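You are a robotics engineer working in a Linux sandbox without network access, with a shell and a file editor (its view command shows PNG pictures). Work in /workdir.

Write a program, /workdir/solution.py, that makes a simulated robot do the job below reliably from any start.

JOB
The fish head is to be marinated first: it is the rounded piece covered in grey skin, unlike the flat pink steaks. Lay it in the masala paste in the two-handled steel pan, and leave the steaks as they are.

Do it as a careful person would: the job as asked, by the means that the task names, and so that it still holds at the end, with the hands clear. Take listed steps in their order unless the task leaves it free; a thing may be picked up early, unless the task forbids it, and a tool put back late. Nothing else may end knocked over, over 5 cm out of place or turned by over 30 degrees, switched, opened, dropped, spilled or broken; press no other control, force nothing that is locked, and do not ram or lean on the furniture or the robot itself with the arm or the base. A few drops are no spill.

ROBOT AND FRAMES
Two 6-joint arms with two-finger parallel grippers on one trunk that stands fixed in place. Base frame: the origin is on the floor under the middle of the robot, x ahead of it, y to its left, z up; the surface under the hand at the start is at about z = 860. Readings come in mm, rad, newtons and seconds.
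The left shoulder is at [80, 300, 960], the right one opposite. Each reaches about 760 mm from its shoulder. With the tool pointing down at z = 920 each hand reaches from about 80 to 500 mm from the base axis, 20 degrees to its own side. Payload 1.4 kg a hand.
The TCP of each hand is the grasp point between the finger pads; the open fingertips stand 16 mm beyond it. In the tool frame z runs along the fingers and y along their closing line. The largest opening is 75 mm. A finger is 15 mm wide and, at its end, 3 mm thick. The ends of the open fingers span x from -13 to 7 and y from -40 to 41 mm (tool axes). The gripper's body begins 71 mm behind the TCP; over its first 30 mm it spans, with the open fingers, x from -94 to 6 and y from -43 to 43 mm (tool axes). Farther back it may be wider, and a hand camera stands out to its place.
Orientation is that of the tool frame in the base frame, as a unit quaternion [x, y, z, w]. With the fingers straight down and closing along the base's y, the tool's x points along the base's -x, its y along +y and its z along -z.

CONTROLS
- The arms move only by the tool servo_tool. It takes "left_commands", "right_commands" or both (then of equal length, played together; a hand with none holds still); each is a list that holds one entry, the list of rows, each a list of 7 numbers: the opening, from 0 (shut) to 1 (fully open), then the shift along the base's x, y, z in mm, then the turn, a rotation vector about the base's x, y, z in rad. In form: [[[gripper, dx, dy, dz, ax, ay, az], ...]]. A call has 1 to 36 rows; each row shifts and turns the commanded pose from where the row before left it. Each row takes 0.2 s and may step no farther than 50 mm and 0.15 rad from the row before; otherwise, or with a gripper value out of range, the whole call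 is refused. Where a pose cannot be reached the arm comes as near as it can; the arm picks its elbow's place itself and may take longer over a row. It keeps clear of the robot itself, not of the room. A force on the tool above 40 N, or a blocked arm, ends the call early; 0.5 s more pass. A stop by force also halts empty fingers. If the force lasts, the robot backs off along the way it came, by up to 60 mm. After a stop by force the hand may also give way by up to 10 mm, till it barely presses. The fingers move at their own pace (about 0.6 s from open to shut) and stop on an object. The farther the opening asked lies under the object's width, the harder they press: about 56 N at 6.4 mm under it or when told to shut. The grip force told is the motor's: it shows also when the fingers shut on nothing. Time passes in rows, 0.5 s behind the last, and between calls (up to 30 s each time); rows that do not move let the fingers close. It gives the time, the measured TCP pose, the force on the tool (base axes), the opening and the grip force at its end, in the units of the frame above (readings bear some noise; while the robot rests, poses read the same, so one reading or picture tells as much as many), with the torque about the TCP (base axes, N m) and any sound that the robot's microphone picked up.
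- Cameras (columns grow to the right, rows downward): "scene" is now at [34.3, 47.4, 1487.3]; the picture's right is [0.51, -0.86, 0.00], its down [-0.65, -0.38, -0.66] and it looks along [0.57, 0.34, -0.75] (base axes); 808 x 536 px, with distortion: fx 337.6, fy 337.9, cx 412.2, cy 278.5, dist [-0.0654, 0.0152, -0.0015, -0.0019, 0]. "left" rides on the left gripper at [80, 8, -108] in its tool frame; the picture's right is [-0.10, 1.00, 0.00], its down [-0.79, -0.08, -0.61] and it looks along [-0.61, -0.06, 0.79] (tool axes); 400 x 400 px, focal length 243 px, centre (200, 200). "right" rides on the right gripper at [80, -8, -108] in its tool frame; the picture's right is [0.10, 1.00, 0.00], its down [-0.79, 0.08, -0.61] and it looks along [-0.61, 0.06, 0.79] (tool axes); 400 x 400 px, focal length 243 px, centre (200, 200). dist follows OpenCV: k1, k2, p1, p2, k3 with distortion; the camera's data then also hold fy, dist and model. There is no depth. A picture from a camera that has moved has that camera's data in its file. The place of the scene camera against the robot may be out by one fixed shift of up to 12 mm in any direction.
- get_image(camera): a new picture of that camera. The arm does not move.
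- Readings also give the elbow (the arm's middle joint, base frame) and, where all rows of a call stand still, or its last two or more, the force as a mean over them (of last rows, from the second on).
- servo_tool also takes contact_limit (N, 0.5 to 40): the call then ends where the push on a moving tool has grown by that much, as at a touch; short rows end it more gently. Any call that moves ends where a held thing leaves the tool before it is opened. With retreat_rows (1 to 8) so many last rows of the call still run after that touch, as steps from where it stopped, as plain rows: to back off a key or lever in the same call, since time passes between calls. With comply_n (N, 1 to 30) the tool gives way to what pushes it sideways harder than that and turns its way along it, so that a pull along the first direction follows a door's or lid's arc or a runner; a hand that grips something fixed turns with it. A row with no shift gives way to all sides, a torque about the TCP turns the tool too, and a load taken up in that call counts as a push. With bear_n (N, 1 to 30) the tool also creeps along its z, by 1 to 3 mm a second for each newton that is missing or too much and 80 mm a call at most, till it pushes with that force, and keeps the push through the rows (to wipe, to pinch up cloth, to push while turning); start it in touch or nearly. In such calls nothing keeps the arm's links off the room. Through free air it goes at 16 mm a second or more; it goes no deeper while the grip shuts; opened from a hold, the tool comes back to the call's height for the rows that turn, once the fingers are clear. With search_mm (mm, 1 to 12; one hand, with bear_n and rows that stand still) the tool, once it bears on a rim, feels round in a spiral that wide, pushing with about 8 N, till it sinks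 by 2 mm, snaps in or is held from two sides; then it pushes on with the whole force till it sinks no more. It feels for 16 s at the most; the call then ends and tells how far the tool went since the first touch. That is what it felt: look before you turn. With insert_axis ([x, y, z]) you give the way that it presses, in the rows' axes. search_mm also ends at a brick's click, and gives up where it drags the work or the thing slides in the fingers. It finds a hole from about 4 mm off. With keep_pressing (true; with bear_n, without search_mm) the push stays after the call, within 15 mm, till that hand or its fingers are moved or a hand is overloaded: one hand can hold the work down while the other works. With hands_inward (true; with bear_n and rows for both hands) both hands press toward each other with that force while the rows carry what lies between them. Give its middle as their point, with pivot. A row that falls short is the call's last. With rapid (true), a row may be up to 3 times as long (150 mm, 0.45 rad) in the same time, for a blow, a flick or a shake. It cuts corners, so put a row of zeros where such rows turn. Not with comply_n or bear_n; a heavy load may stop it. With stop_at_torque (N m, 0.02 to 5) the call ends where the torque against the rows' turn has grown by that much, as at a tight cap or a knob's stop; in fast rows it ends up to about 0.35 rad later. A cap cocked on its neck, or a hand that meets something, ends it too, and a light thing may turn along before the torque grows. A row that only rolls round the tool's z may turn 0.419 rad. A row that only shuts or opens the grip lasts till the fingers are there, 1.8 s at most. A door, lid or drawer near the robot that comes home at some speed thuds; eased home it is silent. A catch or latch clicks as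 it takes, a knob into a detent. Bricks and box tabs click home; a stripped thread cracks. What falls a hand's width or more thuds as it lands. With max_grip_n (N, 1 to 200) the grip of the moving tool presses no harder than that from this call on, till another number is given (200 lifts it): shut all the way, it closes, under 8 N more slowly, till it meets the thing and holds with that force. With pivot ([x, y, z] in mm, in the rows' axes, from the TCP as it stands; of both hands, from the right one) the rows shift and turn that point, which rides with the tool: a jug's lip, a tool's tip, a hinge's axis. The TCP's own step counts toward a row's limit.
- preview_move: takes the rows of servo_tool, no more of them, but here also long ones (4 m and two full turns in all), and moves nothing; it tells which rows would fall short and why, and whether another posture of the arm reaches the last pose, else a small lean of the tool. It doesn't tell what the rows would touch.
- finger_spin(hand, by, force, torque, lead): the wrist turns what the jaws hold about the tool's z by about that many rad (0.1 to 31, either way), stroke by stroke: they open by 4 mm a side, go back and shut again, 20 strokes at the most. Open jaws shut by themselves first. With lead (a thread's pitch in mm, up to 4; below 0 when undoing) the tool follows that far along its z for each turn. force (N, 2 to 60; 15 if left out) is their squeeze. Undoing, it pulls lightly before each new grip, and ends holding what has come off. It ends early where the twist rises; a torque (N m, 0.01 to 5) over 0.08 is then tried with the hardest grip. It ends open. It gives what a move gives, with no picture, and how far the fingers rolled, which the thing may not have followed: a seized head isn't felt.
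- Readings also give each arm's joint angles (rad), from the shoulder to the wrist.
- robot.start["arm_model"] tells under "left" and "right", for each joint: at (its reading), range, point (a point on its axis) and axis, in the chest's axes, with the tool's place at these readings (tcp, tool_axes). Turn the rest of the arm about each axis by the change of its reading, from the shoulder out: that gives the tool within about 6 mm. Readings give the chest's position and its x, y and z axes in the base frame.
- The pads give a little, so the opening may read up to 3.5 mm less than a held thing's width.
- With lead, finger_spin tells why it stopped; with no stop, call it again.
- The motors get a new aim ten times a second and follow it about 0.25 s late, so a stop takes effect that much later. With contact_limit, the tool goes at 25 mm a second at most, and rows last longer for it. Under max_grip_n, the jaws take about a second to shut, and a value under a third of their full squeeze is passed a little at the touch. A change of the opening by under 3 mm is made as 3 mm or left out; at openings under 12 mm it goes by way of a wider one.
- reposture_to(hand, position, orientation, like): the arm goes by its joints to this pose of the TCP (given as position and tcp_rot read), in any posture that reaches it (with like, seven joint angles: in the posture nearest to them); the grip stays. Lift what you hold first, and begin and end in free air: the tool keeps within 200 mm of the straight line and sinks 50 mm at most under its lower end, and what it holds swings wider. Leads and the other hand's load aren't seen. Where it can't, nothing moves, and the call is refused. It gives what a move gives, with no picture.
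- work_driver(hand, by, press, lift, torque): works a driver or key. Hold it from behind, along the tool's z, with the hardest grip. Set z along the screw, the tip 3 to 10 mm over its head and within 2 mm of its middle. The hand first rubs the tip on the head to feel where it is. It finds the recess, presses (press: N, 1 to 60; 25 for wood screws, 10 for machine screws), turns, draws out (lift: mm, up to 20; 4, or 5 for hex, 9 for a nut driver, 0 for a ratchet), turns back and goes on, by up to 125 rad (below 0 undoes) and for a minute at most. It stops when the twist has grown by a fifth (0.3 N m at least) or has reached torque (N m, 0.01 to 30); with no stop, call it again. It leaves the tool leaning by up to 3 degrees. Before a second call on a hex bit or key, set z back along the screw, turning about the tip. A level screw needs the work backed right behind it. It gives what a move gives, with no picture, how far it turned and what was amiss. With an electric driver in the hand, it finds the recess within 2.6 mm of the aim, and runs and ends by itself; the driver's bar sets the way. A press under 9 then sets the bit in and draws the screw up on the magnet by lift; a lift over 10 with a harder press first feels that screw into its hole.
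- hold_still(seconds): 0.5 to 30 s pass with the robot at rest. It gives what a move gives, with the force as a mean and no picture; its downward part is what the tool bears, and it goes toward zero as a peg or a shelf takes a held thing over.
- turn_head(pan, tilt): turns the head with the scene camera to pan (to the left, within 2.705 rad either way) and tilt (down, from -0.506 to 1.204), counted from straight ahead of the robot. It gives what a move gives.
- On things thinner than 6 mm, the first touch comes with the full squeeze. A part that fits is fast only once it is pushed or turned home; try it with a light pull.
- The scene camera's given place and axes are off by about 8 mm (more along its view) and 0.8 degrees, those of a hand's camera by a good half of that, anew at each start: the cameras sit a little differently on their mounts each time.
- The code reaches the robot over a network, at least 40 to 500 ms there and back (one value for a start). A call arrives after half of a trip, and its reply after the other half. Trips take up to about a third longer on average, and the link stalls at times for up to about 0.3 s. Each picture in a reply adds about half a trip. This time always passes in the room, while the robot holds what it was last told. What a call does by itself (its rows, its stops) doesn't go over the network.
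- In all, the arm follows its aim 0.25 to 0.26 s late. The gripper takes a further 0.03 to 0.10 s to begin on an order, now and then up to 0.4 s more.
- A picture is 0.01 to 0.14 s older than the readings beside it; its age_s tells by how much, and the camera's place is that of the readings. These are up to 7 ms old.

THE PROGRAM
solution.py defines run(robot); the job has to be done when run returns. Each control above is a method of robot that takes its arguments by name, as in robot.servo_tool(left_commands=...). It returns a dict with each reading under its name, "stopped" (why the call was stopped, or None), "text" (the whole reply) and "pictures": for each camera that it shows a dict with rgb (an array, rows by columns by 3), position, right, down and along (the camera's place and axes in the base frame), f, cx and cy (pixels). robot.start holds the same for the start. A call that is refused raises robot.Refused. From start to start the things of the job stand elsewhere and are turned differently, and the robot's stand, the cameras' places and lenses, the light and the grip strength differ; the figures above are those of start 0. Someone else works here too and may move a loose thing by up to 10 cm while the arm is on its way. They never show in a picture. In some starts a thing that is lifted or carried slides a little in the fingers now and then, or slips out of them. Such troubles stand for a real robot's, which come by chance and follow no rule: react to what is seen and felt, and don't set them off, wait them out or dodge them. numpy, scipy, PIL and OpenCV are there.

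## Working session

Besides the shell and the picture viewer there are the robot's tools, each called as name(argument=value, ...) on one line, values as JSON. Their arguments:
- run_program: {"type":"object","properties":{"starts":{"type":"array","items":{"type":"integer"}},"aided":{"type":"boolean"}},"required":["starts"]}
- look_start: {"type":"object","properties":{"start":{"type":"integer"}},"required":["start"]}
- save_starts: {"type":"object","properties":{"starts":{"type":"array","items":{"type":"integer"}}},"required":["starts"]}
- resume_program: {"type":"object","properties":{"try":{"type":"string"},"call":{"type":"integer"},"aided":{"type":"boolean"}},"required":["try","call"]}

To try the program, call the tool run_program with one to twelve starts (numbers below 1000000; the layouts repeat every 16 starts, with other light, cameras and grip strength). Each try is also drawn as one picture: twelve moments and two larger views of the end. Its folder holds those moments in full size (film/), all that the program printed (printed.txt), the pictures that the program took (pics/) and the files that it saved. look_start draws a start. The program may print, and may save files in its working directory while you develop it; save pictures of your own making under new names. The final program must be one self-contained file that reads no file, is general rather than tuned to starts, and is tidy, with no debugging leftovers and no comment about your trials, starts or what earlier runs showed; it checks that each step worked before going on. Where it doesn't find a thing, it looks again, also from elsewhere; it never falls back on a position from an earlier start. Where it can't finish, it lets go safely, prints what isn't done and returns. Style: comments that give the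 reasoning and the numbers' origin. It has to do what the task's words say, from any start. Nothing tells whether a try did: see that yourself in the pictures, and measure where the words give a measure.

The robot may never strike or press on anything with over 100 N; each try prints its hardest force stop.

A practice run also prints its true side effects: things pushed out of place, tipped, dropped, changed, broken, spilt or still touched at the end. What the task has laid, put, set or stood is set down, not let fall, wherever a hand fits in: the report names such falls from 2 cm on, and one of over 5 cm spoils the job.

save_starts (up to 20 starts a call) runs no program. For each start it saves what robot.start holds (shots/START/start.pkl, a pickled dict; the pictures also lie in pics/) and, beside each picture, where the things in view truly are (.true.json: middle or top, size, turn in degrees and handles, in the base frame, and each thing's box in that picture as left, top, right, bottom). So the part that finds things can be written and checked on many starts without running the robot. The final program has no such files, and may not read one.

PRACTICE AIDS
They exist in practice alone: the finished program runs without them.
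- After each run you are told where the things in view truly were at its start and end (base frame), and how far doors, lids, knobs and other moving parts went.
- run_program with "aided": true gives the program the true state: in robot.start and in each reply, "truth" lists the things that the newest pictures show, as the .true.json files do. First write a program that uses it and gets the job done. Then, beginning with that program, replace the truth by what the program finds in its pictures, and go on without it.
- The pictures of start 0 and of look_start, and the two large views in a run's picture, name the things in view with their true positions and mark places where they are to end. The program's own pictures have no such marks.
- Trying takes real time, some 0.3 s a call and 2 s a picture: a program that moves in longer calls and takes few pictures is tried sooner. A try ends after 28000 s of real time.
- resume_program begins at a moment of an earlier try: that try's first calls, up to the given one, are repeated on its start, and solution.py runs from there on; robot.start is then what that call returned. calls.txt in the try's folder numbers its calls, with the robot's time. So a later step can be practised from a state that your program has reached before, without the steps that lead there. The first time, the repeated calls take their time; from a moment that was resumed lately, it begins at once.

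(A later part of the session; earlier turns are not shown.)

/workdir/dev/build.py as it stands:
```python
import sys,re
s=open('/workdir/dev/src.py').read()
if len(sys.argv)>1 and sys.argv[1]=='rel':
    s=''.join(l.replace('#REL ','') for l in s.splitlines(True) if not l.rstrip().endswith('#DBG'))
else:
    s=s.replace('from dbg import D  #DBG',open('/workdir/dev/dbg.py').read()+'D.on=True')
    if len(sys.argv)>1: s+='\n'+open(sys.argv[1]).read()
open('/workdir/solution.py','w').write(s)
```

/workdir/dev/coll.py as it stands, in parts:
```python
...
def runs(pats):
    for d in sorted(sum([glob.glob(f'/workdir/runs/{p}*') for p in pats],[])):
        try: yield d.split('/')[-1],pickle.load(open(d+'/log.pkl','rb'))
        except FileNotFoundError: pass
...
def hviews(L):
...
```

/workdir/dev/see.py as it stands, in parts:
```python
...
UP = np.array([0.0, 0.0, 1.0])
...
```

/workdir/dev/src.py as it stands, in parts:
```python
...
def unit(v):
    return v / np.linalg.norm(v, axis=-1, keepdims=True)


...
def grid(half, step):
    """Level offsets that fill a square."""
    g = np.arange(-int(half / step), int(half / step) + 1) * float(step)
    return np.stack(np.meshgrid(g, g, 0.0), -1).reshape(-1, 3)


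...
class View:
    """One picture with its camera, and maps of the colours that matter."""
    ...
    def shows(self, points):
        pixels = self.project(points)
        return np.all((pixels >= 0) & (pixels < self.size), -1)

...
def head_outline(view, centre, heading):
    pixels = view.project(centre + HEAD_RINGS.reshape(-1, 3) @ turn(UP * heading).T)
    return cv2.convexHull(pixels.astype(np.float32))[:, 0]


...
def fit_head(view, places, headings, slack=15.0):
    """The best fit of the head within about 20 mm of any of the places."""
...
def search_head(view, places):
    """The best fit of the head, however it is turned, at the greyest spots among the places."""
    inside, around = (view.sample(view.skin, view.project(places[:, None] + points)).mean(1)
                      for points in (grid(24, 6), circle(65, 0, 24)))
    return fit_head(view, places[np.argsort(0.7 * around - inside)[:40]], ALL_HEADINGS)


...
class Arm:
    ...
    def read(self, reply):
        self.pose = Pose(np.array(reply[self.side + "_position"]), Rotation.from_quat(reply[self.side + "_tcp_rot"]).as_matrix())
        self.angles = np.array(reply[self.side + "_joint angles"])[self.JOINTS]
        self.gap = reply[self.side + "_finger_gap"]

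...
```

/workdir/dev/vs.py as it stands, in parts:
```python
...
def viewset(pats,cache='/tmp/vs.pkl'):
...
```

```bash
cd /workdir/dev; cat sumr.py; echo ------; cat ov.py; echo ------; cat mm.py; echo -----; cat coll.py; echo -----; cat vs.py; ls; ls ../runs | tail -20
```

```text
import sys,glob,re,pickle,numpy as np
for d in sorted(sum([glob.glob(f'/workdir/runs/{p}*') for p in sys.argv[1:]],[])):
    try: T=open(d+'/log.txt').read().split('\n')
    except FileNotFoundError: print(d.split('/')[-1],open(d+'/printed.txt').read()[-200:]); continue
    f=lambda k:[l[len(k):].strip() for l in T if l.startswith(k)]
    g=f('grasp'); mv=[l for l in T if l.startswith(' mv')]
    ez=[abs(float(re.search(r'err \[(.*?)\]',l).group(1).split()[2])) for l in mv]; el=[float(re.search(r' el (\S+)',l).group(1)) for l in mv]
    gp=[l.split('gap ')[1].split()[0] for l in mv]; held=[x for x in gp if float(x)<50]
    print(d.split('/')[-1],'sc',*[x.split()[0] for x in f('scene head')],'far',*[x.split()[0]+x[x.index('['):x.index(']')+1] for x in f('far')],'near',*[x.split()[0] for x in f('near')],'|',re.sub(r'\.00','',g[-1]) if g else '')
    print('     miss',*f('miss'),'ez %.0f el %.2f'%(max(ez),min(el)),'gaps',*(held[:2]+held[-1:]),'there',min(f('pan there'),default=''),'hp',*[x.split()[0] for x in f('hand pan')],'cov',*[x.split()[-1] for x in f('scene pan')],'MOVED' if any('MOVED' in l for l in T) else '',' / '.join(l[:90] for l in open(d+'/printed.txt').read().split('\n') if l and not l.startswith('Done')))
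------
from coll import *
import re
# overlay of the logged fits on the hand pictures: ov.py dir...
vec=lambda l:np.array(re.search(r'\[(.*?)\]',l).group(1).split(),float)
tiles=[]
for d,L in runs(sys.argv[1:]):
    T=open(f'../runs/{d}/log.txt').read().split('\n'); pics=[e for e in L if e['kind']=='pic']; fit={}; n=None
    for l in T:
        if l.startswith(' pic'): n=int(l.split()[1])
        if l.startswith(('far','near','scene head')): fit[n]=(vec(l),float(l.split()[-1]),l.split('[')[0])
    V={[i for i,p in enumerate(pics) if p is e][0]:v for v,P,e,last in hviews(L)}
    first=min(int(l.split()[1]) for l in T[[i for i,l in enumerate(T) if l.startswith("DROP")][0]:] if l.startswith(" pic")) if any(l.startswith("DROP") for l in T) else 0
    for n,(H,hd,txt) in [x for x in fit.items() if x[0]>=first][:5]:
        p=list(pics[n]['r']['pictures'].values())[0]; v=V.get(n) or View(p)
        k=v.focal[0]/np.linalg.norm(H-v.position); w=130*k; c=v.project(H); s=300/w
        M=np.array([[s,0,150-s*c[0]],[0,s,150-s*c[1]]])
        im=cv2.warpAffine(p['rgb'],M,(300,300),flags=cv2.INTER_CUBIC); im=np.clip(im*(200/np.percentile(im,97)),0,255).astype(np.uint8)
        cv2.polylines(im,[((head_outline(v,H,hd)-c)*s+150).round().astype(np.int32)],True,(0,255,0),1)
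        if n in V: im=im[::-1,::-1]
        im=im[...,::-1].copy(); cv2.putText(im,f'{d[9:]}:{n} {txt}',(3,14),0,0.5,(0,255,255),1); tiles.append(im)
N=5
while len(tiles)%N: tiles.append(tiles[0]*0)
cv2.imwrite('../view/m.png',np.vstack([np.hstack(tiles[i:i+N]) for i in range(0,len(tiles),N)]))
------
import sys,pickle,numpy as np,cv2
sys.path.insert(0,'/workdir/dev')
from data import proj
# usage: mm.py 3,4,5 dirs...   (scene pictures are cropped round the head, or round x,y given as env C)
import os
idx=[int(i) for i in sys.argv[1].split(',')]; o=[]
for d in sys.argv[2:]:
    L=[e for e in pickle.load(open(d+'/log.pkl','rb')) if e['kind']=='pic']; row=[]
    for i in idx:
        im=np.zeros((400,400,3),np.uint8)
        if i<len(L):
            p=list(L[i]['r']['pictures'].values())[0]; im=p['rgb'][::-1,::-1,::-1]
            if L[i]['side']=='scene':
                t=[t['centre'] for t in L[i]['r'].get('truth',[]) if t['name']=='fish head']
                c=proj(p,t[0] if t else [550,0,880]); w=160 if t else 300
                im=cv2.resize(cv2.getRectSubPix(p['rgb'][...,::-1].copy(),(w,w),tuple(map(float,c))),(400,400),interpolation=cv2.INTER_CUBIC)
        row.append(im)
    o.append(np.hstack(row))
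im=np.vstack(o); s=min(1,1900/im.shape[1])
cv2.imwrite('/workdir/view/m.png',cv2.resize(im,None,fx=s,fy=s,interpolation=cv2.INTER_AREA))
-----
import pickle,glob,sys,types
from src import *
def runs(pats):
    for d in sorted(sum([glob.glob(f'/workdir/runs/{p}*') for p in pats],[])):
        try: yield d.split('/')[-1],pickle.load(open(d+'/log.pkl','rb'))
        except FileNotFoundError: pass
def truth(e,n='fish head'):
    t=[t for t in e['r'].get('truth',[]) if t['name']==n]
    return np.array(t[0]['centre']) if t else None
MOUNT={}
for h in('left','right'):
    s=pickle.load(open('/workdir/shots/0/start.pkl','rb')); MOUNT[h]=Arm(types.SimpleNamespace(start=s),h).mount
def hviews(L):
    "hand views with calibrated camera"
    sh={};wh={};last=None
    for e in L:
        if e['kind']=='move': last=e
        if e['kind']=='pic' and e['side']!='scene':
            h=e['side']; p=e['r']['pictures'][h]; v=View(p,wh.get(h)); wh[h]=v.white; R=v.axes.T@MOUNT[h].rotation; P=Pose(v.position-R@MOUNT[h].position,R)
            if h not in sh: sh[h]=camera_error(v,P,e['gap'])
            v.position+=R@sh[h]; v.shift=sh[h]
            yield v,P,e,last
-----
from coll import *
import os
def viewset(pats,cache='/tmp/vs.pkl'):
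    "hand views of the untouched head: (run,kind,picture,white,position,truth)"
    if os.path.exists(cache): return pickle.load(open(cache,'rb'))
    O=[]
    for d,L in runs(pats):
        S=[x for x in L if x['kind']=='pic' and x['side']=='scene'][0]; H0=truth(S); fin=False
        for v,P,e,last in hviews(L):
            H=truth(e)
            if H is None or e['gap']<55 or np.linalg.norm(H-H0)>1.5: continue
            r=np.linalg.norm(H-v.position); kind=0 if r>310 else 1 if r>235 else 2 if r>170 else 3
            if kind==3 and fin: continue
            fin=kind==3
            if np.linalg.norm(P.position-e['pose'][0])>3 or not v.shows(H+np.array([[0,0,-15.],[0,0,40]])).all() or (d=='012_start74' and kind==1): continue
            O.append((d,kind,e['r']['pictures'][e['side']],v.white,v.position,H))
    pickle.dump(O,open(cache,'wb')); return O
def mk(o,gain=None):
    v=View(o[2],o[3]/(gain or (1 if o[1]==0 else 3))); v.position=o[4]; return v
base.py
build.py
c.py
c2.py
cal.py
coll.py
crop.py
data.py
dbg.py
fit0.py
kin.py
l.py
m.py
mm.py
ov.py
ovp.py
reach.py
see.py
src.py
src_v1.py
sumr.py
t1.py
t10.py
t11.py
t12.py
t13.py
t14.py
t15.py
t16.py
t17.py
t18.py
t19.py
t2.py
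t20.py
t3.py
t4.py
t5.py
t6.py
t7.py
t8.py
t9.py
v1.py
v2.py
vs.py
x_drop.py
x_hunt.py
x_side.py
z.py
012_start81
012_start84
013_start72
013_start77
014_start69
014_start72
014_start74
014_start77
015_start65
015_start72
015_start77
015_start84
016_start200
016_start201
016_start202
016_start203
016_start206
016_start209
016_start213
016_start214
```

```bash
cd /workdir/dev; python build.py rel; cd ..; for s in 201 203 209 213; do echo == $s; sed -n '/DROP/,$p' runs/016_start$s/log.txt | grep -v '^ mv' | cut -c1-170 | head -42; done
```

```text
== 201
DROP [591 113 1016]
 pic 12 scene [574 131 874] [440 8.0 907]
lean [0.0 0.0]
scene pan 1.02 [422 -9.9 854] cover 0.06
 pic 13 scene [574 131 874] [440 8.0 907]
scene head 1.00 [532 106 889] 1.15
 pic 14 left [574 131 874] [440 8.0 907]
lean [-0.7 -1.4]
hand pan 0.93 [445 6.0 865] was [418 -9.8 860]
 pic 15 scene [574 131 874] [440 8.0 907]
pan there 0.71
 pic 16 left [574 131 874] [440 8.0 907]
far 0.79 [559 140 890] 1.20
 pic 17 scene [574 131 874] [440 8.0 907]
pan there 1.02
grasp left 6.56 weak 0.00 yaw -45 tilt 58 short 5.00 h 7.00 gap 67 room 63 clear 27 strain 0.00
 pic 18 left [574 131 874] [440 8.0 907]
near 0.66 [566 145 884] 1.16
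grasp left 6.16 weak 0.00 yaw 45 tilt 22 short 5.00 h 7.00 gap 70 room 88 clear 18 strain 0.35
 pic 19 left [574 131 874] [440 8.0 907]
near 0.48 [573 134 881] 1.14
 pic 20 scene [574 131 874] [440 8.0 907]
lean [-0.0 0.0]
scene pan 1.02 [422 -9.8 854] cover 0.10
 pic 21 scene [574 131 874] [440 8.0 907]
scene head 1.00 [533 106 889] 1.15
 pic 22 left [574 131 874] [440 8.0 907]
lean [-0.8 -1.3]
hand pan 0.93 [445 6.2 865] was [418 -9.7 860]
 pic 23 scene [574 131 874] [440 8.0 907]
pan there 0.71
 pic 24 left [574 131 874] [440 8.0 907]
far 0.79 [562 140 889] 1.33
 pic 25 scene [574 131 874] [440 8.0 907]
pan there 1.02
grasp left 5.43 weak 0.00 yaw -45 tilt 56 short 5.00 h 7.00 gap 66 room 61 clear 27 strain 0.00
 pic 26 left [574 131 874] [440 8.0 907]
near 0.71 [567 144 884] 1.16
grasp left 5.92 weak 0.00 yaw -45 tilt 44 short 5.00 h 7.00 gap 67 room 61 clear 27 strain 0.00
 pic 27 left [574 131 874] [440 8.0 907]
near 0.69 [569 139 881] 1.23
grasp left 6.10 weak 0.00 yaw -45 tilt 50 short 5.00 h 7.00 gap 67 room 61 clear 27 strain 0.00
== 203
DROP [612 65 1007]
 pic 12 scene [598 90 875] [394 -107 907]
lean [0.0 0.0]
scene pan 1.04 [393 -113 873] cover 0.00
 pic 13 scene [598 90 875] [394 -107 907]
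scene head 0.91 [589 79 892] 0.78
 pic 14 left [598 90 875] [394 -107 907]
lean [-1.3 -0.1]
hand pan 0.97 [394 -113 867] was [401 -116 860]
 pic 15 scene [394 -107 907]
pan there 0.71
 pic 16 left [598 90 875] [394 -107 907]
far 0.69 [578 96 895] 0.85
 pic 17 scene [598 90 875] [394 -107 907]
pan there 1.04
grasp left 3.90 weak 0.00 yaw 30 tilt 30 short 5.00 h 7.00 gap 70 room 66 clear 29 strain 0.00
 pic 18 left [598 90 875] [394 -107 907]
near 0.62 [583 87 890] 0.81
grasp left 4.35 weak 0.00 yaw 25 tilt 30 short 5.00 h 7.00 gap 72 room 62 clear 34 strain 0.00
 pic 19 left [598 90 875] [394 -107 907]
near 0.56 [591 91 885] 0.76
grasp left 3.82 weak 0.00 yaw 30 tilt 30 short 5.00 h 7.00 gap 69 room 66 clear 27 strain 0.25
 pic 20 left [598 90 875] [394 -107 907]
near 0.49 [589 94 883] 0.87
 pic 21 scene [598 90 874] [394 -107 907]
lean [-0.0 0.0]
scene pan 1.04 [393 -113 873] cover 0.00
 pic 22 scene [598 90 874] [394 -107 907]
scene head 0.91 [589 79 892] 0.78
 pic 23 left [598 90 874] [394 -107 907]
lean [-1.3 0.0]
hand pan 0.97 [393 -113 867] was [401 -116 860]
 pic 24 scene [394 -107 907]
pan there 0.71
 pic 25 left [598 90 874] [394 -107 907]
far 0.68 [578 97 895] 0.88
 pic 26 scene [598 90 874] [394 -107 907]
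pan there 1.04
grasp left 4.10 weak 0.00 yaw 30 tilt 30 short 5.00 h 7.00 gap 71 room 66 clear 29 strain 0.00
 pic 27 left [598 90 874] [394 -107 907]
near 0.67 [584 88 890] 0.81
grasp left 4.43 weak 0.00 yaw 25 tilt 30 short 5.00 h 7.00 gap 72 room 62 clear 34 strain 0.00
== 209
DROP [550 -145 1038]
 pic 12 scene [520 -188 884] [384 -183 907]
lean [-0.0 0.0]
scene pan 1.01 [386 -179 876] cover 0.00
 pic 13 scene [520 -188 884] [384 -183 907]
scene head 0.59 [427 534 879] 4.05
 pic 14 scene [520 -188 884] [384 -183 907]
scene head 0.56 [534 -243 866] 0.43
 pic 15 scene [520 -188 884] [384 -183 907]
scene head 0.55 [507 -233 881] 0.39
 pic 16 scene [520 -188 884] [384 -183 907]
lean [-0.0 0.0]
scene pan 1.01 [386 -180 877] cover 0.00
 pic 17 scene [520 -188 884] [384 -183 907]
scene head 0.59 [433 543 868] 4.06
 pic 18 scene [520 -188 884] [384 -183 907]
scene head 0.59 [516 -236 885] 0.35
 pic 19 scene [520 -188 884] [384 -183 907]
scene head 0.55 [510 -235 878] 0.39
 pic 20 scene [520 -188 884] [384 -183 907]
lean [-0.0 0.0]
scene pan 1.01 [386 -179 877] cover 0.00
 pic 21 scene [520 -188 884] [384 -183 907]
scene head 0.59 [426 533 880] 4.05
 pic 22 scene [520 -188 884] [384 -183 907]
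scene head 0.59 [516 -235 885] 0.34
 pic 23 scene [520 -188 884] [384 -183 907]
scene head 0.55 [508 -233 881] 0.38
 pic 24 scene [520 -188 884] [384 -183 907]
lean [-0.0 0.0]
scene pan 1.01 [386 -179 876] cover 0.00
== 213
DROP [638 164 977]
 pic 12 scene [616 174 877] [401 -103 907]
lean [0.0 0.0]
scene pan 1.05 [399 -98 871] cover 0.00
 pic 13 scene [616 174 877] [401 -103 907]
scene head 0.82 [603 174 890] 1.17
 pic 14 left [616 174 877] [401 -103 907]
lean [-4.1 -0.2]
hand pan 0.94 [401 -118 874] was [406 -99 860]
 pic 15 scene [401 -103 907]
pan there 0.79
 pic 16 left [616 174 877] [401 -103 907]
far 0.61 [596 174 906] 1.23
 pic 17 scene [616 174 877] [401 -103 907]
pan there 1.05
grasp left 4.49 weak 0.00 yaw 45 tilt 34 short 5.00 h 7.00 gap 69 room 37 clear 57 strain 0.00
 pic 18 left [616 174 877] [401 -103 907]
near 0.58 [606 165 901] 1.16
grasp left 4.41 weak 0.00 yaw 45 tilt 36 short 5.00 h 7.00 gap 69 room 37 clear 47 strain 0.00
 pic 19 left [616 174 877] [401 -103 907]
near 0.57 [606 163 893] 1.15
grasp left 4.28 weak 0.00 yaw 45 tilt 36 short 5.00 h 7.00 gap 68 room 37 clear 42 strain 0.00
 pic 20 left [616 174 877] [401 -103 907]
near 0.50 [604 168 890] 1.25
 pic 21 scene [616 174 877] [401 -103 907]
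lean [0.0 0.0]
scene pan 1.05 [399 -97 871] cover 0.00
 pic 22 scene [616 174 877] [401 -103 907]
scene head 0.82 [605 175 888] 1.18
 pic 23 left [616 174 877] [401 -103 907]
lean [-3.9 -0.1]
hand pan 0.95 [400 -118 874] was [406 -99 860]
 pic 24 scene [401 -103 907]
pan there 0.80
 pic 25 left [616 174 877] [401 -103 907]
far 0.57 [611 175 898] 1.27
 pic 26 scene [616 174 877] [401 -103 907]
lean [0.0 0.0]
scene pan 1.05 [399 -98 871] cover 0.00
 pic 27 scene [616 174 877] [401 -103 907]
scene head 0.82 [603 175 890] 1.17
 pic 28 left [616 174 877] [401 -103 907]
```

```bash
cd /workdir/dev; cat > t21.py <<'E'
from coll import *
import re
vec=lambda l:np.array(re.search(r'\[(.*?)\]',l).group(1).split(),float)
from multiprocessing import Pool
def one(a):
    d,L=a
    T=open(f'../runs/{d}/log.txt').read().split('\n'); pics=[e for e in L if e['kind']=='pic']; fit={}; n=None; O=[]
    for l in T:
        if l.startswith(' pic'): n=int(l.split()[1])
        if l.startswith(('far','near')): fit[n]=(vec(l),float(l.split()[-1]),l.split('[')[0])
    V={[i for i,p in enumerate(pics) if p is e][0]:v for v,P,e,last in hviews(L)}
    for n,(H,hd,txt) in list(fit.items())[:8]:
        p=list(pics[n]['r']['pictures'].values())[0]; v0=V[n]; s=f'{d} {n} {txt} r={np.linalg.norm(H-v0.position):.0f} |'
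        for g,b in ((1,1),(1.7,1),(3,1),(1,2),(1.7,2),(3,2)):
            v=View(p,v0.white/g,b); v.position=v0.position
            f=fit_head(v,H[None],[hd],5); s+=' %.2f'%f.score
        O.append(s)
    return O
if __name__=='__main__':
    with Pool(2) as P:
        for O in P.map(one,list(runs(['016_start201','016_start203','016_start213','016_start200']))): print('\n'.join(O))
E
python t21.py
```

```text
016_start200 4 far 0.85  r=348 | 0.86 0.78 0.78 0.91 0.83 0.83
016_start200 6 near 0.76  r=279 | 0.83 0.76 0.76 0.90 0.83 0.83
016_start200 7 near 0.78  r=206 | 0.79 0.80 0.79 0.85 0.85 0.84
016_start200 8 near 0.68  r=145 | 0.60 0.66 0.67 0.65 0.71 0.73
016_start200 16 far 0.64  r=356 | 0.64 0.60 0.44 0.72 0.66 0.51
016_start200 18 near 0.63  r=251 | 0.87 0.84 0.65 0.94 0.88 0.70
016_start200 19 near 0.52  r=240 | 0.71 0.68 0.57 0.76 0.73 0.62
016_start200 20 near 0.62  r=150 | 0.61 0.67 0.62 0.65 0.71 0.66
016_start201 4 far 0.85  r=362 | 0.85 0.79 0.78 0.88 0.81 0.81
016_start201 6 near 0.75  r=282 | 0.81 0.75 0.75 0.86 0.80 0.80
016_start201 7 near 0.78  r=209 | 0.80 0.80 0.79 0.82 0.82 0.81
016_start201 8 near 0.65  r=156 | 0.59 0.65 0.68 0.61 0.69 0.72
016_start201 16 far 0.79  r=342 | 0.80 0.71 0.53 0.89 0.79 0.57
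016_start201 18 near 0.66  r=259 | 0.86 0.82 0.67 0.89 0.85 0.70
016_start201 19 near 0.48  r=234 | 0.69 0.69 0.51 0.76 0.76 0.57
016_start201 24 far 0.79  r=346 | 0.79 0.71 0.50 0.89 0.79 0.59
016_start203 4 far 0.81  r=348 | 0.81 0.75 0.75 0.85 0.80 0.80
016_start203 6 near 0.73  r=261 | 0.81 0.75 0.73 0.87 0.80 0.79
016_start203 7 near 0.74  r=185 | 0.72 0.76 0.74 0.79 0.79 0.77
016_start203 8 near 0.69  r=133 | 0.62 0.68 0.69 0.65 0.72 0.72
016_start203 16 far 0.69  r=324 | 0.69 0.64 0.51 0.75 0.69 0.57
016_start203 18 near 0.62  r=301 | 0.82 0.75 0.62 0.87 0.79 0.67
016_start203 19 near 0.56  r=219 | 0.79 0.70 0.59 0.86 0.78 0.65
016_start203 20 near 0.49  r=140 | 0.64 0.60 0.51 0.79 0.78 0.60
016_start213 4 far 0.86  r=361 | 0.86 0.77 0.77 0.91 0.83 0.83
016_start213 6 near 0.74  r=283 | 0.83 0.74 0.74 0.87 0.78 0.79
016_start213 7 near 0.78  r=215 | 0.82 0.78 0.78 0.88 0.83 0.82
016_start213 8 near 0.65  r=149 | 0.62 0.68 0.67 0.68 0.76 0.77
016_start213 16 far 0.61  r=333 | 0.64 0.58 0.47 0.69 0.62 0.53
016_start213 18 near 0.58  r=286 | 0.80 0.68 0.59 0.87 0.75 0.64
016_start213 19 near 0.57  r=245 | 0.73 0.68 0.59 0.83 0.76 0.66
016_start213 20 near 0.50  r=146 | 0.57 0.56 0.52 0.63 0.65 0.60
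```

```bash
cd /workdir/dev; tail -n 30 t18.py t19.py t20.py; ls /tmp/vs.pkl
```

```text
==> t18.py <==
from coll import *
import re,src
np.set_printoptions(suppress=True,linewidth=200,precision=0)
vec=lambda l:np.array(re.search(r'\[(.*?)\]',l).group(1).split(),float)
def score5(view,foot,lean):
    pts=foot+RIM_HEIGHT*UP+(RIM_POINTS-RIM_HEIGHT*UP)@turn([*lean,0]).T
    rim=view.project(pts); inward=unit(np.roll(rim,-1,0)-np.roll(rim,1,0))[...,::-1]*[1,-1]
    return view.brightening(rim,inward).mean()
for d,L in runs(sys.argv[1:]):
    T=open(f'../runs/{d}/log.txt').read().split('\n'); i=[i for i,l in enumerate(T) if l.startswith('hand pan')]
    if not i: continue
    n=int([l for l in T[:i[0]] if l.startswith(' pic')][-1].split()[1]); pe=[e for e in L if e['kind']=='pic'][n]
    v,P,e,last=[x for x in hviews(L) if x[2] is pe][0]; p=e['r']['pictures'][e['side']]; Pt=truth(e,'kadai pan')-47*UP
    a=unit((Pt-v.position)*[1,1,0]); B=np.array([a,np.cross(UP,a),UP]); o=[]
    for b in (2,3,4):
        w=View(p,v.white,b); w.position=v.position; sc,ft=fit_pan(w,Pt+[7,-11,0],60); o+=['| %.2f'%sc,B@(ft-Pt)]
        if b==3: f3=ft;w3=w
    s,x=maximise(lambda x:score5(w3,x[:3],x[3:]),np.r_[f3,0,0],np.array([2,2,2,.02,.02]))
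    s,x=maximise(lambda x:score5(v,x[:3],x[3:]),x,np.array([2,2,2,.02,.02]))
    print(d[:3],d[9:],*o,'|| %.2f'%s,B@(x[:3]-Pt),np.degrees(B[:2,:2]@x[3:]).round(1))

==> t19.py <==
exec(open('t18.py').read().split('for d,L')[0])
for d,L in runs(['015_start72']):
    v,P,e,last=next(hviews(L)); p=e['r']['pictures'][e['side']]; Pt=truth(e,'kadai pan')-47*UP
    a=unit((Pt-v.position)*[1,1,0]); B=np.array([a,np.cross(UP,a),UP]); w=View(p,v.white,3); w.position=v.position
    s,ft=maximise(lambda x:pan_score(w,x)[0],Pt+np.array([9,-11,18])@B,np.array([2,2,4])); print(s,B@(ft-Pt))
    s,x=maximise(lambda x:score5(w,x[:3],x[3:]),np.r_[ft,0,0],np.array([2,2,2,.02,.02])); print(s,B@(x[:3]-Pt),np.degrees(B[:2,:2]@x[3:]).round(1))
    s,x=maximise(lambda x:score5(v,x[:3],x[3:]),x,np.array([2,2,2,.02,.02])); print(s,B@(x[:3]-Pt),np.degrees(B[:2,:2]@x[3:]).round(1))
    feet=Pt+[7,-11,0]+grid(60,8); feet=feet[w.sample(w.paste,w.project(feet[:,None]+PASTE_POINTS)).mean(1)>0.3]; sg=unit(feet-w.position)
    feet=np.vstack([feet+d*sg for d in range(-32,33,8)]); sc=pan_score(w,feet)
    for i in np.argsort(-sc)[:12]: print('%.2f'%sc[i],B@(feet[i]-Pt))

==> t20.py <==
exec(open('t18.py').read().split('for d,L')[0])
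import time
for d,L in runs(sys.argv[1:]):
    T=open(f'../runs/{d}/log.txt').read().split('\n'); i=[i for i,l in enumerate(T) if l.startswith('hand pan')]
    if not i: continue
    n=int([l for l in T[:i[0]] if l.startswith(' pic')][-1].split()[1]); pe=[e for e in L if e['kind']=='pic'][n]
    v,P,e,last=[x for x in hviews(L) if x[2] is pe][0]; p=e['r']['pictures'][e['side']]; Pt=truth(e,'kadai pan')-47*UP
    a=unit((Pt-v.position)*[1,1,0]); B=np.array([a,np.cross(UP,a),UP]); o=[]
    for b in (2,3):
        t=time.time(); w=View(p,v.white,b); w.position=v.position; sc,ft=fit_pan(w,Pt+[7,-11,0],60,0.06); o+=['| %.2f'%sc,B@(ft-Pt),'%.1f'%(time.time()-t)]
    S=[x for x in L if x['kind']=='pic' and x['side']=='scene']
    for e in (S[0],S[-1]):
        t=time.time(); sc,ft=fit_pan(View(e['r']['pictures']['scene']),np.array([550,0,860.]),600); o+=['| %.2f'%sc,ft-Pt,'%.1f'%(time.time()-t)]
    print(d[:3],d[9:],*o)
/tmp/vs.pkl
```

```bash
cd /workdir/dev; rm /tmp/vs.pkl; cat > t22.py <<'E'
from vs import *
from multiprocessing import Pool
np.set_printoptions(suppress=True,linewidth=200,precision=1)
VS=viewset(['01[0-6]'])
def one(o):
    R=[]; rng=np.random.default_rng(int(o[4][0]*10))
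    for g,b in ((1,1),(1.7,1),(3,1),(1,2),(1.7,2),(3,2),(1.7,1.5)):
        v=View(o[2],o[3]/g,b); v.position=o[4]; H=o[5]
        f=fit_head(v,H[None]+[-8,0,5],np.radians([-30,0,30]),12)
        s=unit(H-v.position); side=unit(np.cross(s,UP)); A=np.array([side,np.cross(s,side),s])
        # wrong places: where the head is not
        P=H+np.array([[0,75,0],[0,-75,0],[-70,0,0],[-55,60,0],[-55,-60,0]]); P=P[v.shows(P)]
        w=max([fit_head(v,p[None],[0.0],8).score for p in P],default=0)
        R.append([f.score,w,*(A@(f.centre-H))])
    return o[1],R
if __name__=='__main__':
    print(len(VS))
    with Pool(2) as P: O=P.map(one,VS)
    pickle.dump(O,open('/tmp/t22.pkl','wb'))
    for k in range(4):
        R=np.array([r for kk,r in O if kk==k]); print('kind',k,len(R))
        for j,n in enumerate(((1,1),(1.7,1),(3,1),(1,2),(1.7,2),(3,2),(1.7,1.5))):
            print(' ',n,'true min %.2f med %.2f wrong max %.2f p80 %.2f'%(R[:,j,0].min(),np.median(R[:,j,0]),R[:,j,1].max(),np.percentile(R[:,j,1],80)),'err',R[:,j,2:].mean(0),R[:,j,2:].std(0))
E
time python t22.py
```

```text
Traceback (most recent call last):
  File "/workdir/dev/t22.py", line 4, in <module>
    VS=viewset(['01[0-6]'])
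  File "/workdir/dev/vs.py", line 8, in viewset
    S=[x for x in L if x['kind']=='pic' and x['side']=='scene'][0]; H0=truth(S); fin=False
      ~~~~~~~~~~~~~~~~~~~~~~~~~~~~~~~~~~~~~~~~~~~~~~~~~~~~~~~~~^^^
IndexError: list index out of range

real	0m20.804s
user	0m19.610s
sys	0m1.316s
```

```bash
cd /workdir/dev; ls ../runs | tr '\n' ' '; sed -i "s/viewset(\['01\[0-6\]'\])/viewset(['01[1-6]'])/" t22.py; sed -i "s/        S=\[x for x in L if x\['kind'\]=='pic' and x\['side'\]=='scene'\]\[0\]; H0/        if not [x for x in L if x['kind']=='pic' and x['side']=='scene']: continue\n&/" vs.py; time python t22.py
```

```text
002_start0 003_start0 003_start16 004_start0 004_start10 004_start4 005_start0 006_start0 006_start1 006_start21 006_start4 007_start17 007_start18 007_start20 007_start29 007_start33 007_start39 010_start2 011_start2 011_start49 011_start52 012_start64 012_start65 012_start67 012_start69 012_start71 012_start72 012_start74 012_start77 012_start78 012_start79 012_start81 012_start84 013_start72 013_start77 014_start69 014_start72 014_start74 014_start77 015_start65 015_start72 015_start77 015_start84 016_start200 016_start201 016_start202 016_start203 016_start206 016_start209 016_start213 016_start214 126
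kind 0 46
  (1, 1) true min 0.78 med 0.86 wrong max 0.73 p80 0.30 err [  1.  -10.3 -10.6] [ 8.3 10.7  3.6]
  (1.7, 1) true min 0.41 med 0.81 wrong max 0.71 p80 0.31 err [  0.7 -10.2 -11.6] [ 8.2 10.5  3.7]
  (3, 1) true min 0.40 med 0.81 wrong max 0.72 p80 0.31 err [  1.  -10.1 -11.5] [ 7.3 10.4  3.4]
  (1, 2) true min 0.79 med 0.90 wrong max 0.83 p80 0.31 err [  0.8 -10.4 -11.2] [ 8.3 10.6  3.5]
  (1.7, 2) true min 0.80 med 0.85 wrong max 0.82 p80 0.36 err [  0.8 -10.4 -11.4] [ 8.4 10.7  3.6]
  (3, 2) true min 0.80 med 0.85 wrong max 0.82 p80 0.34 err [  0.8 -10.4 -11.9] [ 8.4 10.6  3.7]
  (1.7, 1.5) true min 0.67 med 0.84 wrong max 0.74 p80 0.34 err [  1.2 -10.3 -12.1] [ 7.4 10.6  3.4]
kind 1 22
  (1, 1) true min 0.79 med 0.84 wrong max 0.49 p80 0.24 err [-0.1 -8.  -8.6] [ 4.1 10.4  3.8]
  (1.7, 1) true min 0.60 med 0.80 wrong max 0.43 p80 0.28 err [-0.3 -8.2 -8.5] [ 3.9 10.5  3.3]
  (3, 1) true min 0.74 med 0.80 wrong max 0.31 p80 0.25 err [-0.2 -8.  -9. ] [ 4.1 10.4  3.5]
  (1, 2) true min 0.82 med 0.89 wrong max 0.56 p80 0.25 err [-0.1 -8.1 -8.7] [ 3.9 10.3  3.9]
  (1.7, 2) true min 0.77 med 0.86 wrong max 0.36 p80 0.26 err [-0.3 -8.1 -9.2] [ 3.9 10.4  4.2]
  (3, 2) true min 0.78 med 0.85 wrong max 0.35 p80 0.28 err [-0.3 -8.1 -9.9] [ 4.  10.3  3.7]
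  (1.7, 1.5) true min 0.76 med 0.83 wrong max 0.47 p80 0.26 err [-0.1 -8.1 -9.2] [ 4.  10.3  4.1]
kind 2 28
  (1, 1) true min 0.62 med 0.79 wrong max 0.41 p80 0.22 err [ 1.7 -9.  -5.3] [3.1 7.4 2.3]
  (1.7, 1) true min 0.73 med 0.80 wrong max 0.44 p80 0.28 err [ 1.4 -9.  -5.3] [3.1 7.4 2.5]
  (3, 1) true min 0.73 med 0.80 wrong max 0.45 p80 0.28 err [ 1.4 -9.  -5.5] [3.1 7.4 2.4]
  (1, 2) true min 0.73 med 0.84 wrong max 0.50 p80 0.27 err [ 1.6 -9.1 -5.5] [3.  7.4 2.6]
  (1.7, 2) true min 0.74 med 0.85 wrong max 0.51 p80 0.31 err [ 1.6 -9.1 -5.4] [3.1 7.3 2.7]
  (3, 2) true min 0.75 med 0.85 wrong max 0.51 p80 0.29 err [ 1.5 -9.  -6. ] [3.  7.3 3.5]
  (1.7, 1.5) true min 0.74 med 0.84 wrong max 0.49 p80 0.29 err [ 1.4 -9.  -5.8] [3.1 7.3 3.1]
kind 3 30
  (1, 1) true min 0.27 med 0.48 wrong max 0.49 p80 0.35 err [ 2.2 -7.2 -5.5] [5.9 7.8 4.5]
  (1.7, 1) true min 0.31 med 0.60 wrong max 0.47 p80 0.38 err [ 2.7 -8.5 -2. ] [4.6 6.8 5.6]
  (3, 1) true min 0.34 med 0.62 wrong max 0.47 p80 0.38 err [ 2.1 -8.4 -2.8] [4.3 7.1 5.2]
  (1, 2) true min 0.33 med 0.53 wrong max 0.56 p80 0.47 err [ 1.  -7.3 -4.5] [4.8 7.5 5.7]
  (1.7, 2) true min 0.44 med 0.60 wrong max 0.63 p80 0.47 err [ 1.3 -7.9 -4.2] [4.3 6.4 7.4]
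  (3, 2) true min 0.46 med 0.65 wrong max 0.63 p80 0.45 err [ 0.8 -7.3 -2.7] [3.4 6.2 6.2]
  (1.7, 1.5) true min 0.35 med 0.60 wrong max 0.55 p80 0.38 err [ 1.1 -8.5 -3. ] [3.9 6.9 5.3]
real	7m44.233s
user	14m28.490s
sys	0m3.499s
```

```bash
cd /workdir/dev; cat > ovf.py <<'E'
from coll import *
import re
# final views with the logged fit: ovf.py dir...
vec=lambda l:np.array(re.search(r'\[(.*?)\]',l).group(1).split(),float)
tiles=[]
for d,L in runs(sys.argv[1:]):
    T=open(f'../runs/{d}/log.txt').read().split('\n'); pics=[e for e in L if e['kind']=='pic']; fit={}; n=None
    for l in T:
        if l.startswith(' pic'): n=int(l.split()[1])
        if l.startswith(('near')): fit[n]=(vec(l),float(l.split()[-1]),l.split('[')[0])
    V={[i for i,p in enumerate(pics) if p is e][0]:v for v,P,e,last in hviews(L)}
    for n,(H,hd,txt) in fit.items():
        p=list(pics[n]['r']['pictures'].values())[0]; v=V[n]
        if np.linalg.norm(H-v.position)>170: continue
        im=p['rgb']; im=np.clip(im*(220/np.percentile(im,97)),0,255).astype(np.uint8)
        cv2.polylines(im,[head_outline(v,H,hd).round().astype(np.int32)],True,(0,255,0),1)
        im=im[::-1,::-1,::-1][40:340,50:350].copy(); cv2.putText(im,f'{d[9:]}:{n} {txt}',(3,14),0,0.5,(0,255,255),1); tiles.append(im)
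N=5
while len(tiles)%N: tiles.append(tiles[0]*0)
cv2.imwrite('../view/m.png',np.vstack([np.hstack(tiles[i:i+N]) for i in range(0,len(tiles),N)]))
E
python ovf.py 016
```

```text
(no output)
```

View /workdir/view/m.png

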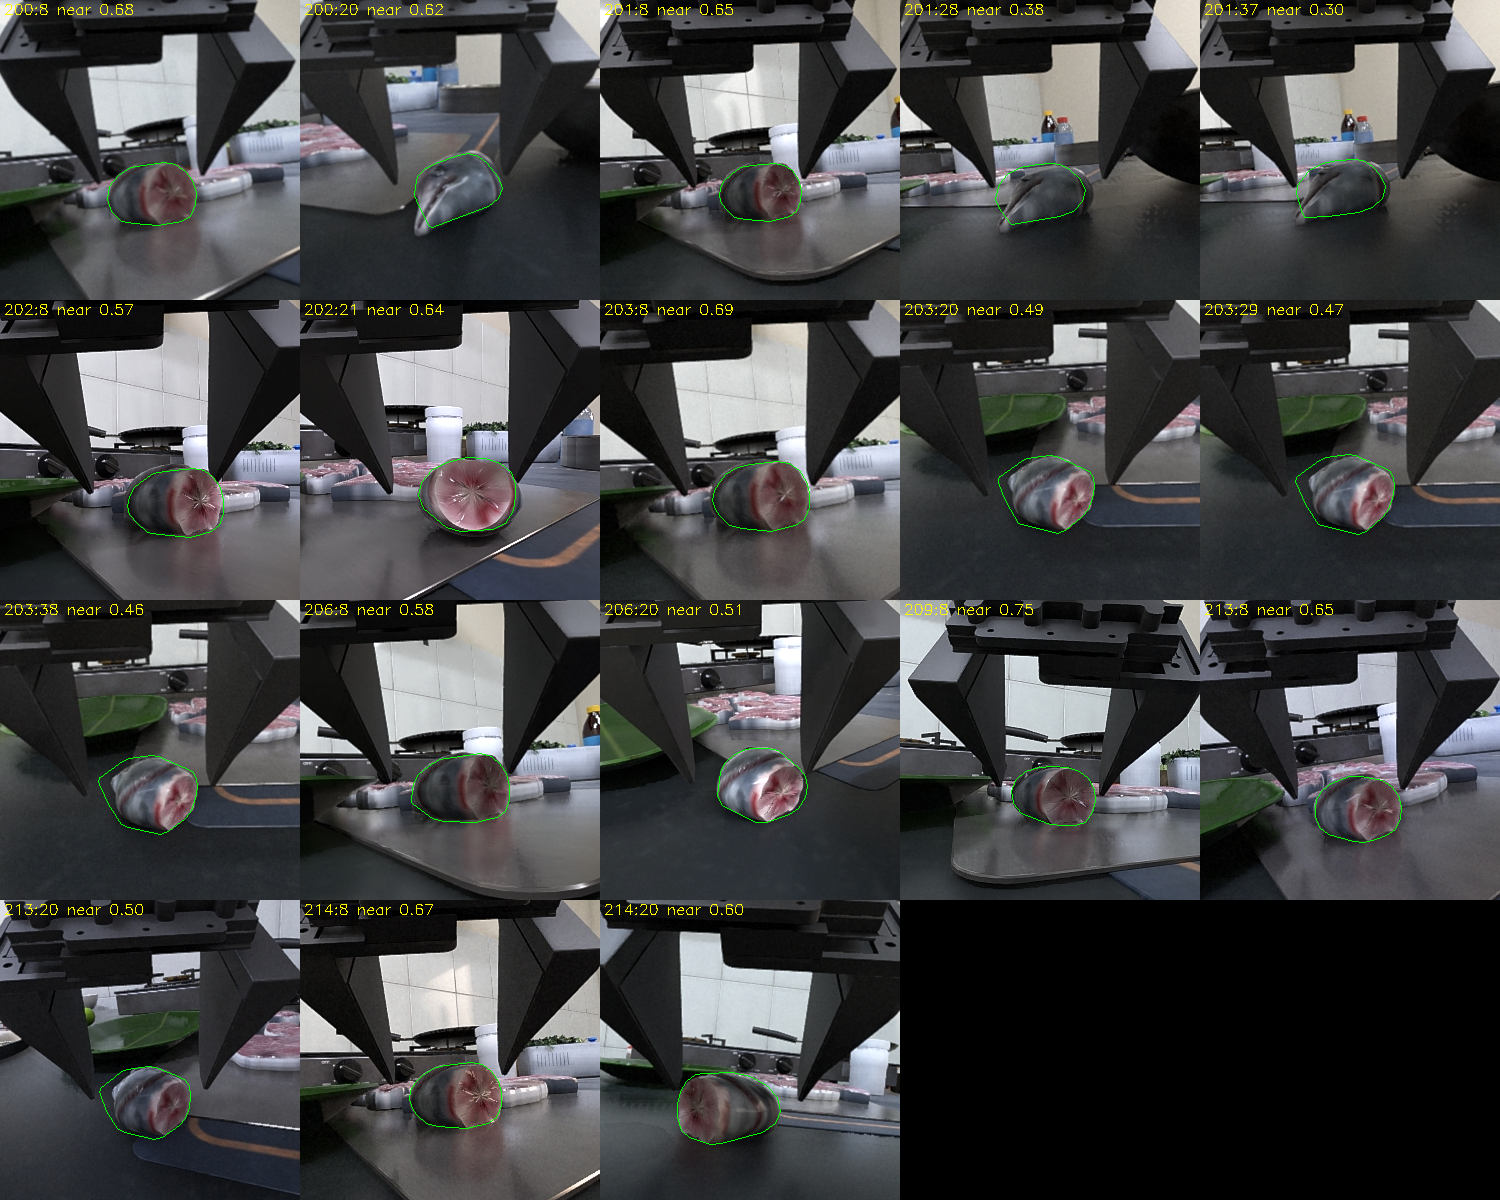

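```bash
cd /workdir/dev; cat > t23.py <<'E'
from vs import *
from multiprocessing import Pool
np.set_printoptions(suppress=True,linewidth=200,precision=2)
VS=[o for o in viewset([]) if o[1]==0][::2]
def one(o):
    R=[]; H=o[5]
    v=View(o[2],o[3]); v.position=o[4]; f=search_head(v,H+grid(120,40))
    m=np.zeros((400,400),np.uint8); cv2.fillConvexPoly(m,head_outline(v,f.centre,f.heading).round().astype(np.int32),255); m=cv2.dilate(m,np.ones((13,13)))
    q=dict(o[2]); q['rgb']=cv2.inpaint(o[2]['rgb'],m,5,cv2.INPAINT_TELEA)
    for b in (1,2):
        for p in (o[2],q):
            v=View(p,o[3],b); v.position=o[4]; g=search_head(v,H+grid(120,40)); R+=[g.score,np.linalg.norm(g.centre-f.centre)]
    return R
if __name__=='__main__':
    with Pool(2) as P: O=np.array(P.map(one,VS))
    print(O.round(2))
E
time python t23.py
```

```text
[[  0.85   0.     0.53 109.13   0.89   1.2    0.53 110.1 ]
 [  0.84   0.     0.52 102.56   0.9    4.7    0.52 105.82]
 [  0.82   0.     0.4   72.76   0.88   3.85   0.42  97.1 ]
 [  0.88   0.     0.46 155.82   0.93   0.38   0.45 132.39]
 [  0.86   0.     0.41 146.02   0.9    1.89   0.43 146.52]
 [  0.85   0.     0.39 130.57   0.9    0.95   0.4  145.17]
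 [  0.84   0.     0.36 114.21   0.9    1.39   0.37 118.68]
 [  0.86   0.     0.36 125.28   0.87   6.48   0.33 128.67]
 [  0.85   0.     0.5  158.63   0.9    1.57   0.5  156.39]
 [  0.94   0.     0.51  49.97   0.97   1.19   0.55  49.56]
 [  0.87   0.     0.44 152.7    0.93   3.09   0.53 159.  ]
 [  0.81   0.     0.38 124.47   0.9    0.91   0.34 110.56]
 [  0.83   0.     0.48 132.4    0.83  13.16   0.61 135.09]
 [  0.85   0.     0.55 135.42   0.87   1.12   0.56 138.88]
 [  0.83   0.     0.38 146.48   0.89   4.39   0.38 150.06]
 [  0.87   0.     0.54 119.8    0.89   3.15   0.54 118.03]
 [  0.85   0.     0.51 136.88   0.88   2.08   0.53 103.52]
 [  0.78   0.     0.38 121.5    0.83   4.31   0.36 123.7 ]
 [  0.85   0.     0.51 153.73   0.88   2.42   0.52 155.64]
 [  0.81   0.     0.5  155.47   0.86   3.42   0.52 156.65]
 [  0.83   0.     0.52 152.4    0.87   3.84   0.54 156.35]
 [  0.94   0.     0.36 130.04   0.99   3.66   0.39  72.17]
 [  0.85   0.     0.37 118.09   0.9    8.48   0.43 136.42]]
real	2m18.774s
user	4m21.029s
sys	0m0.896s
```

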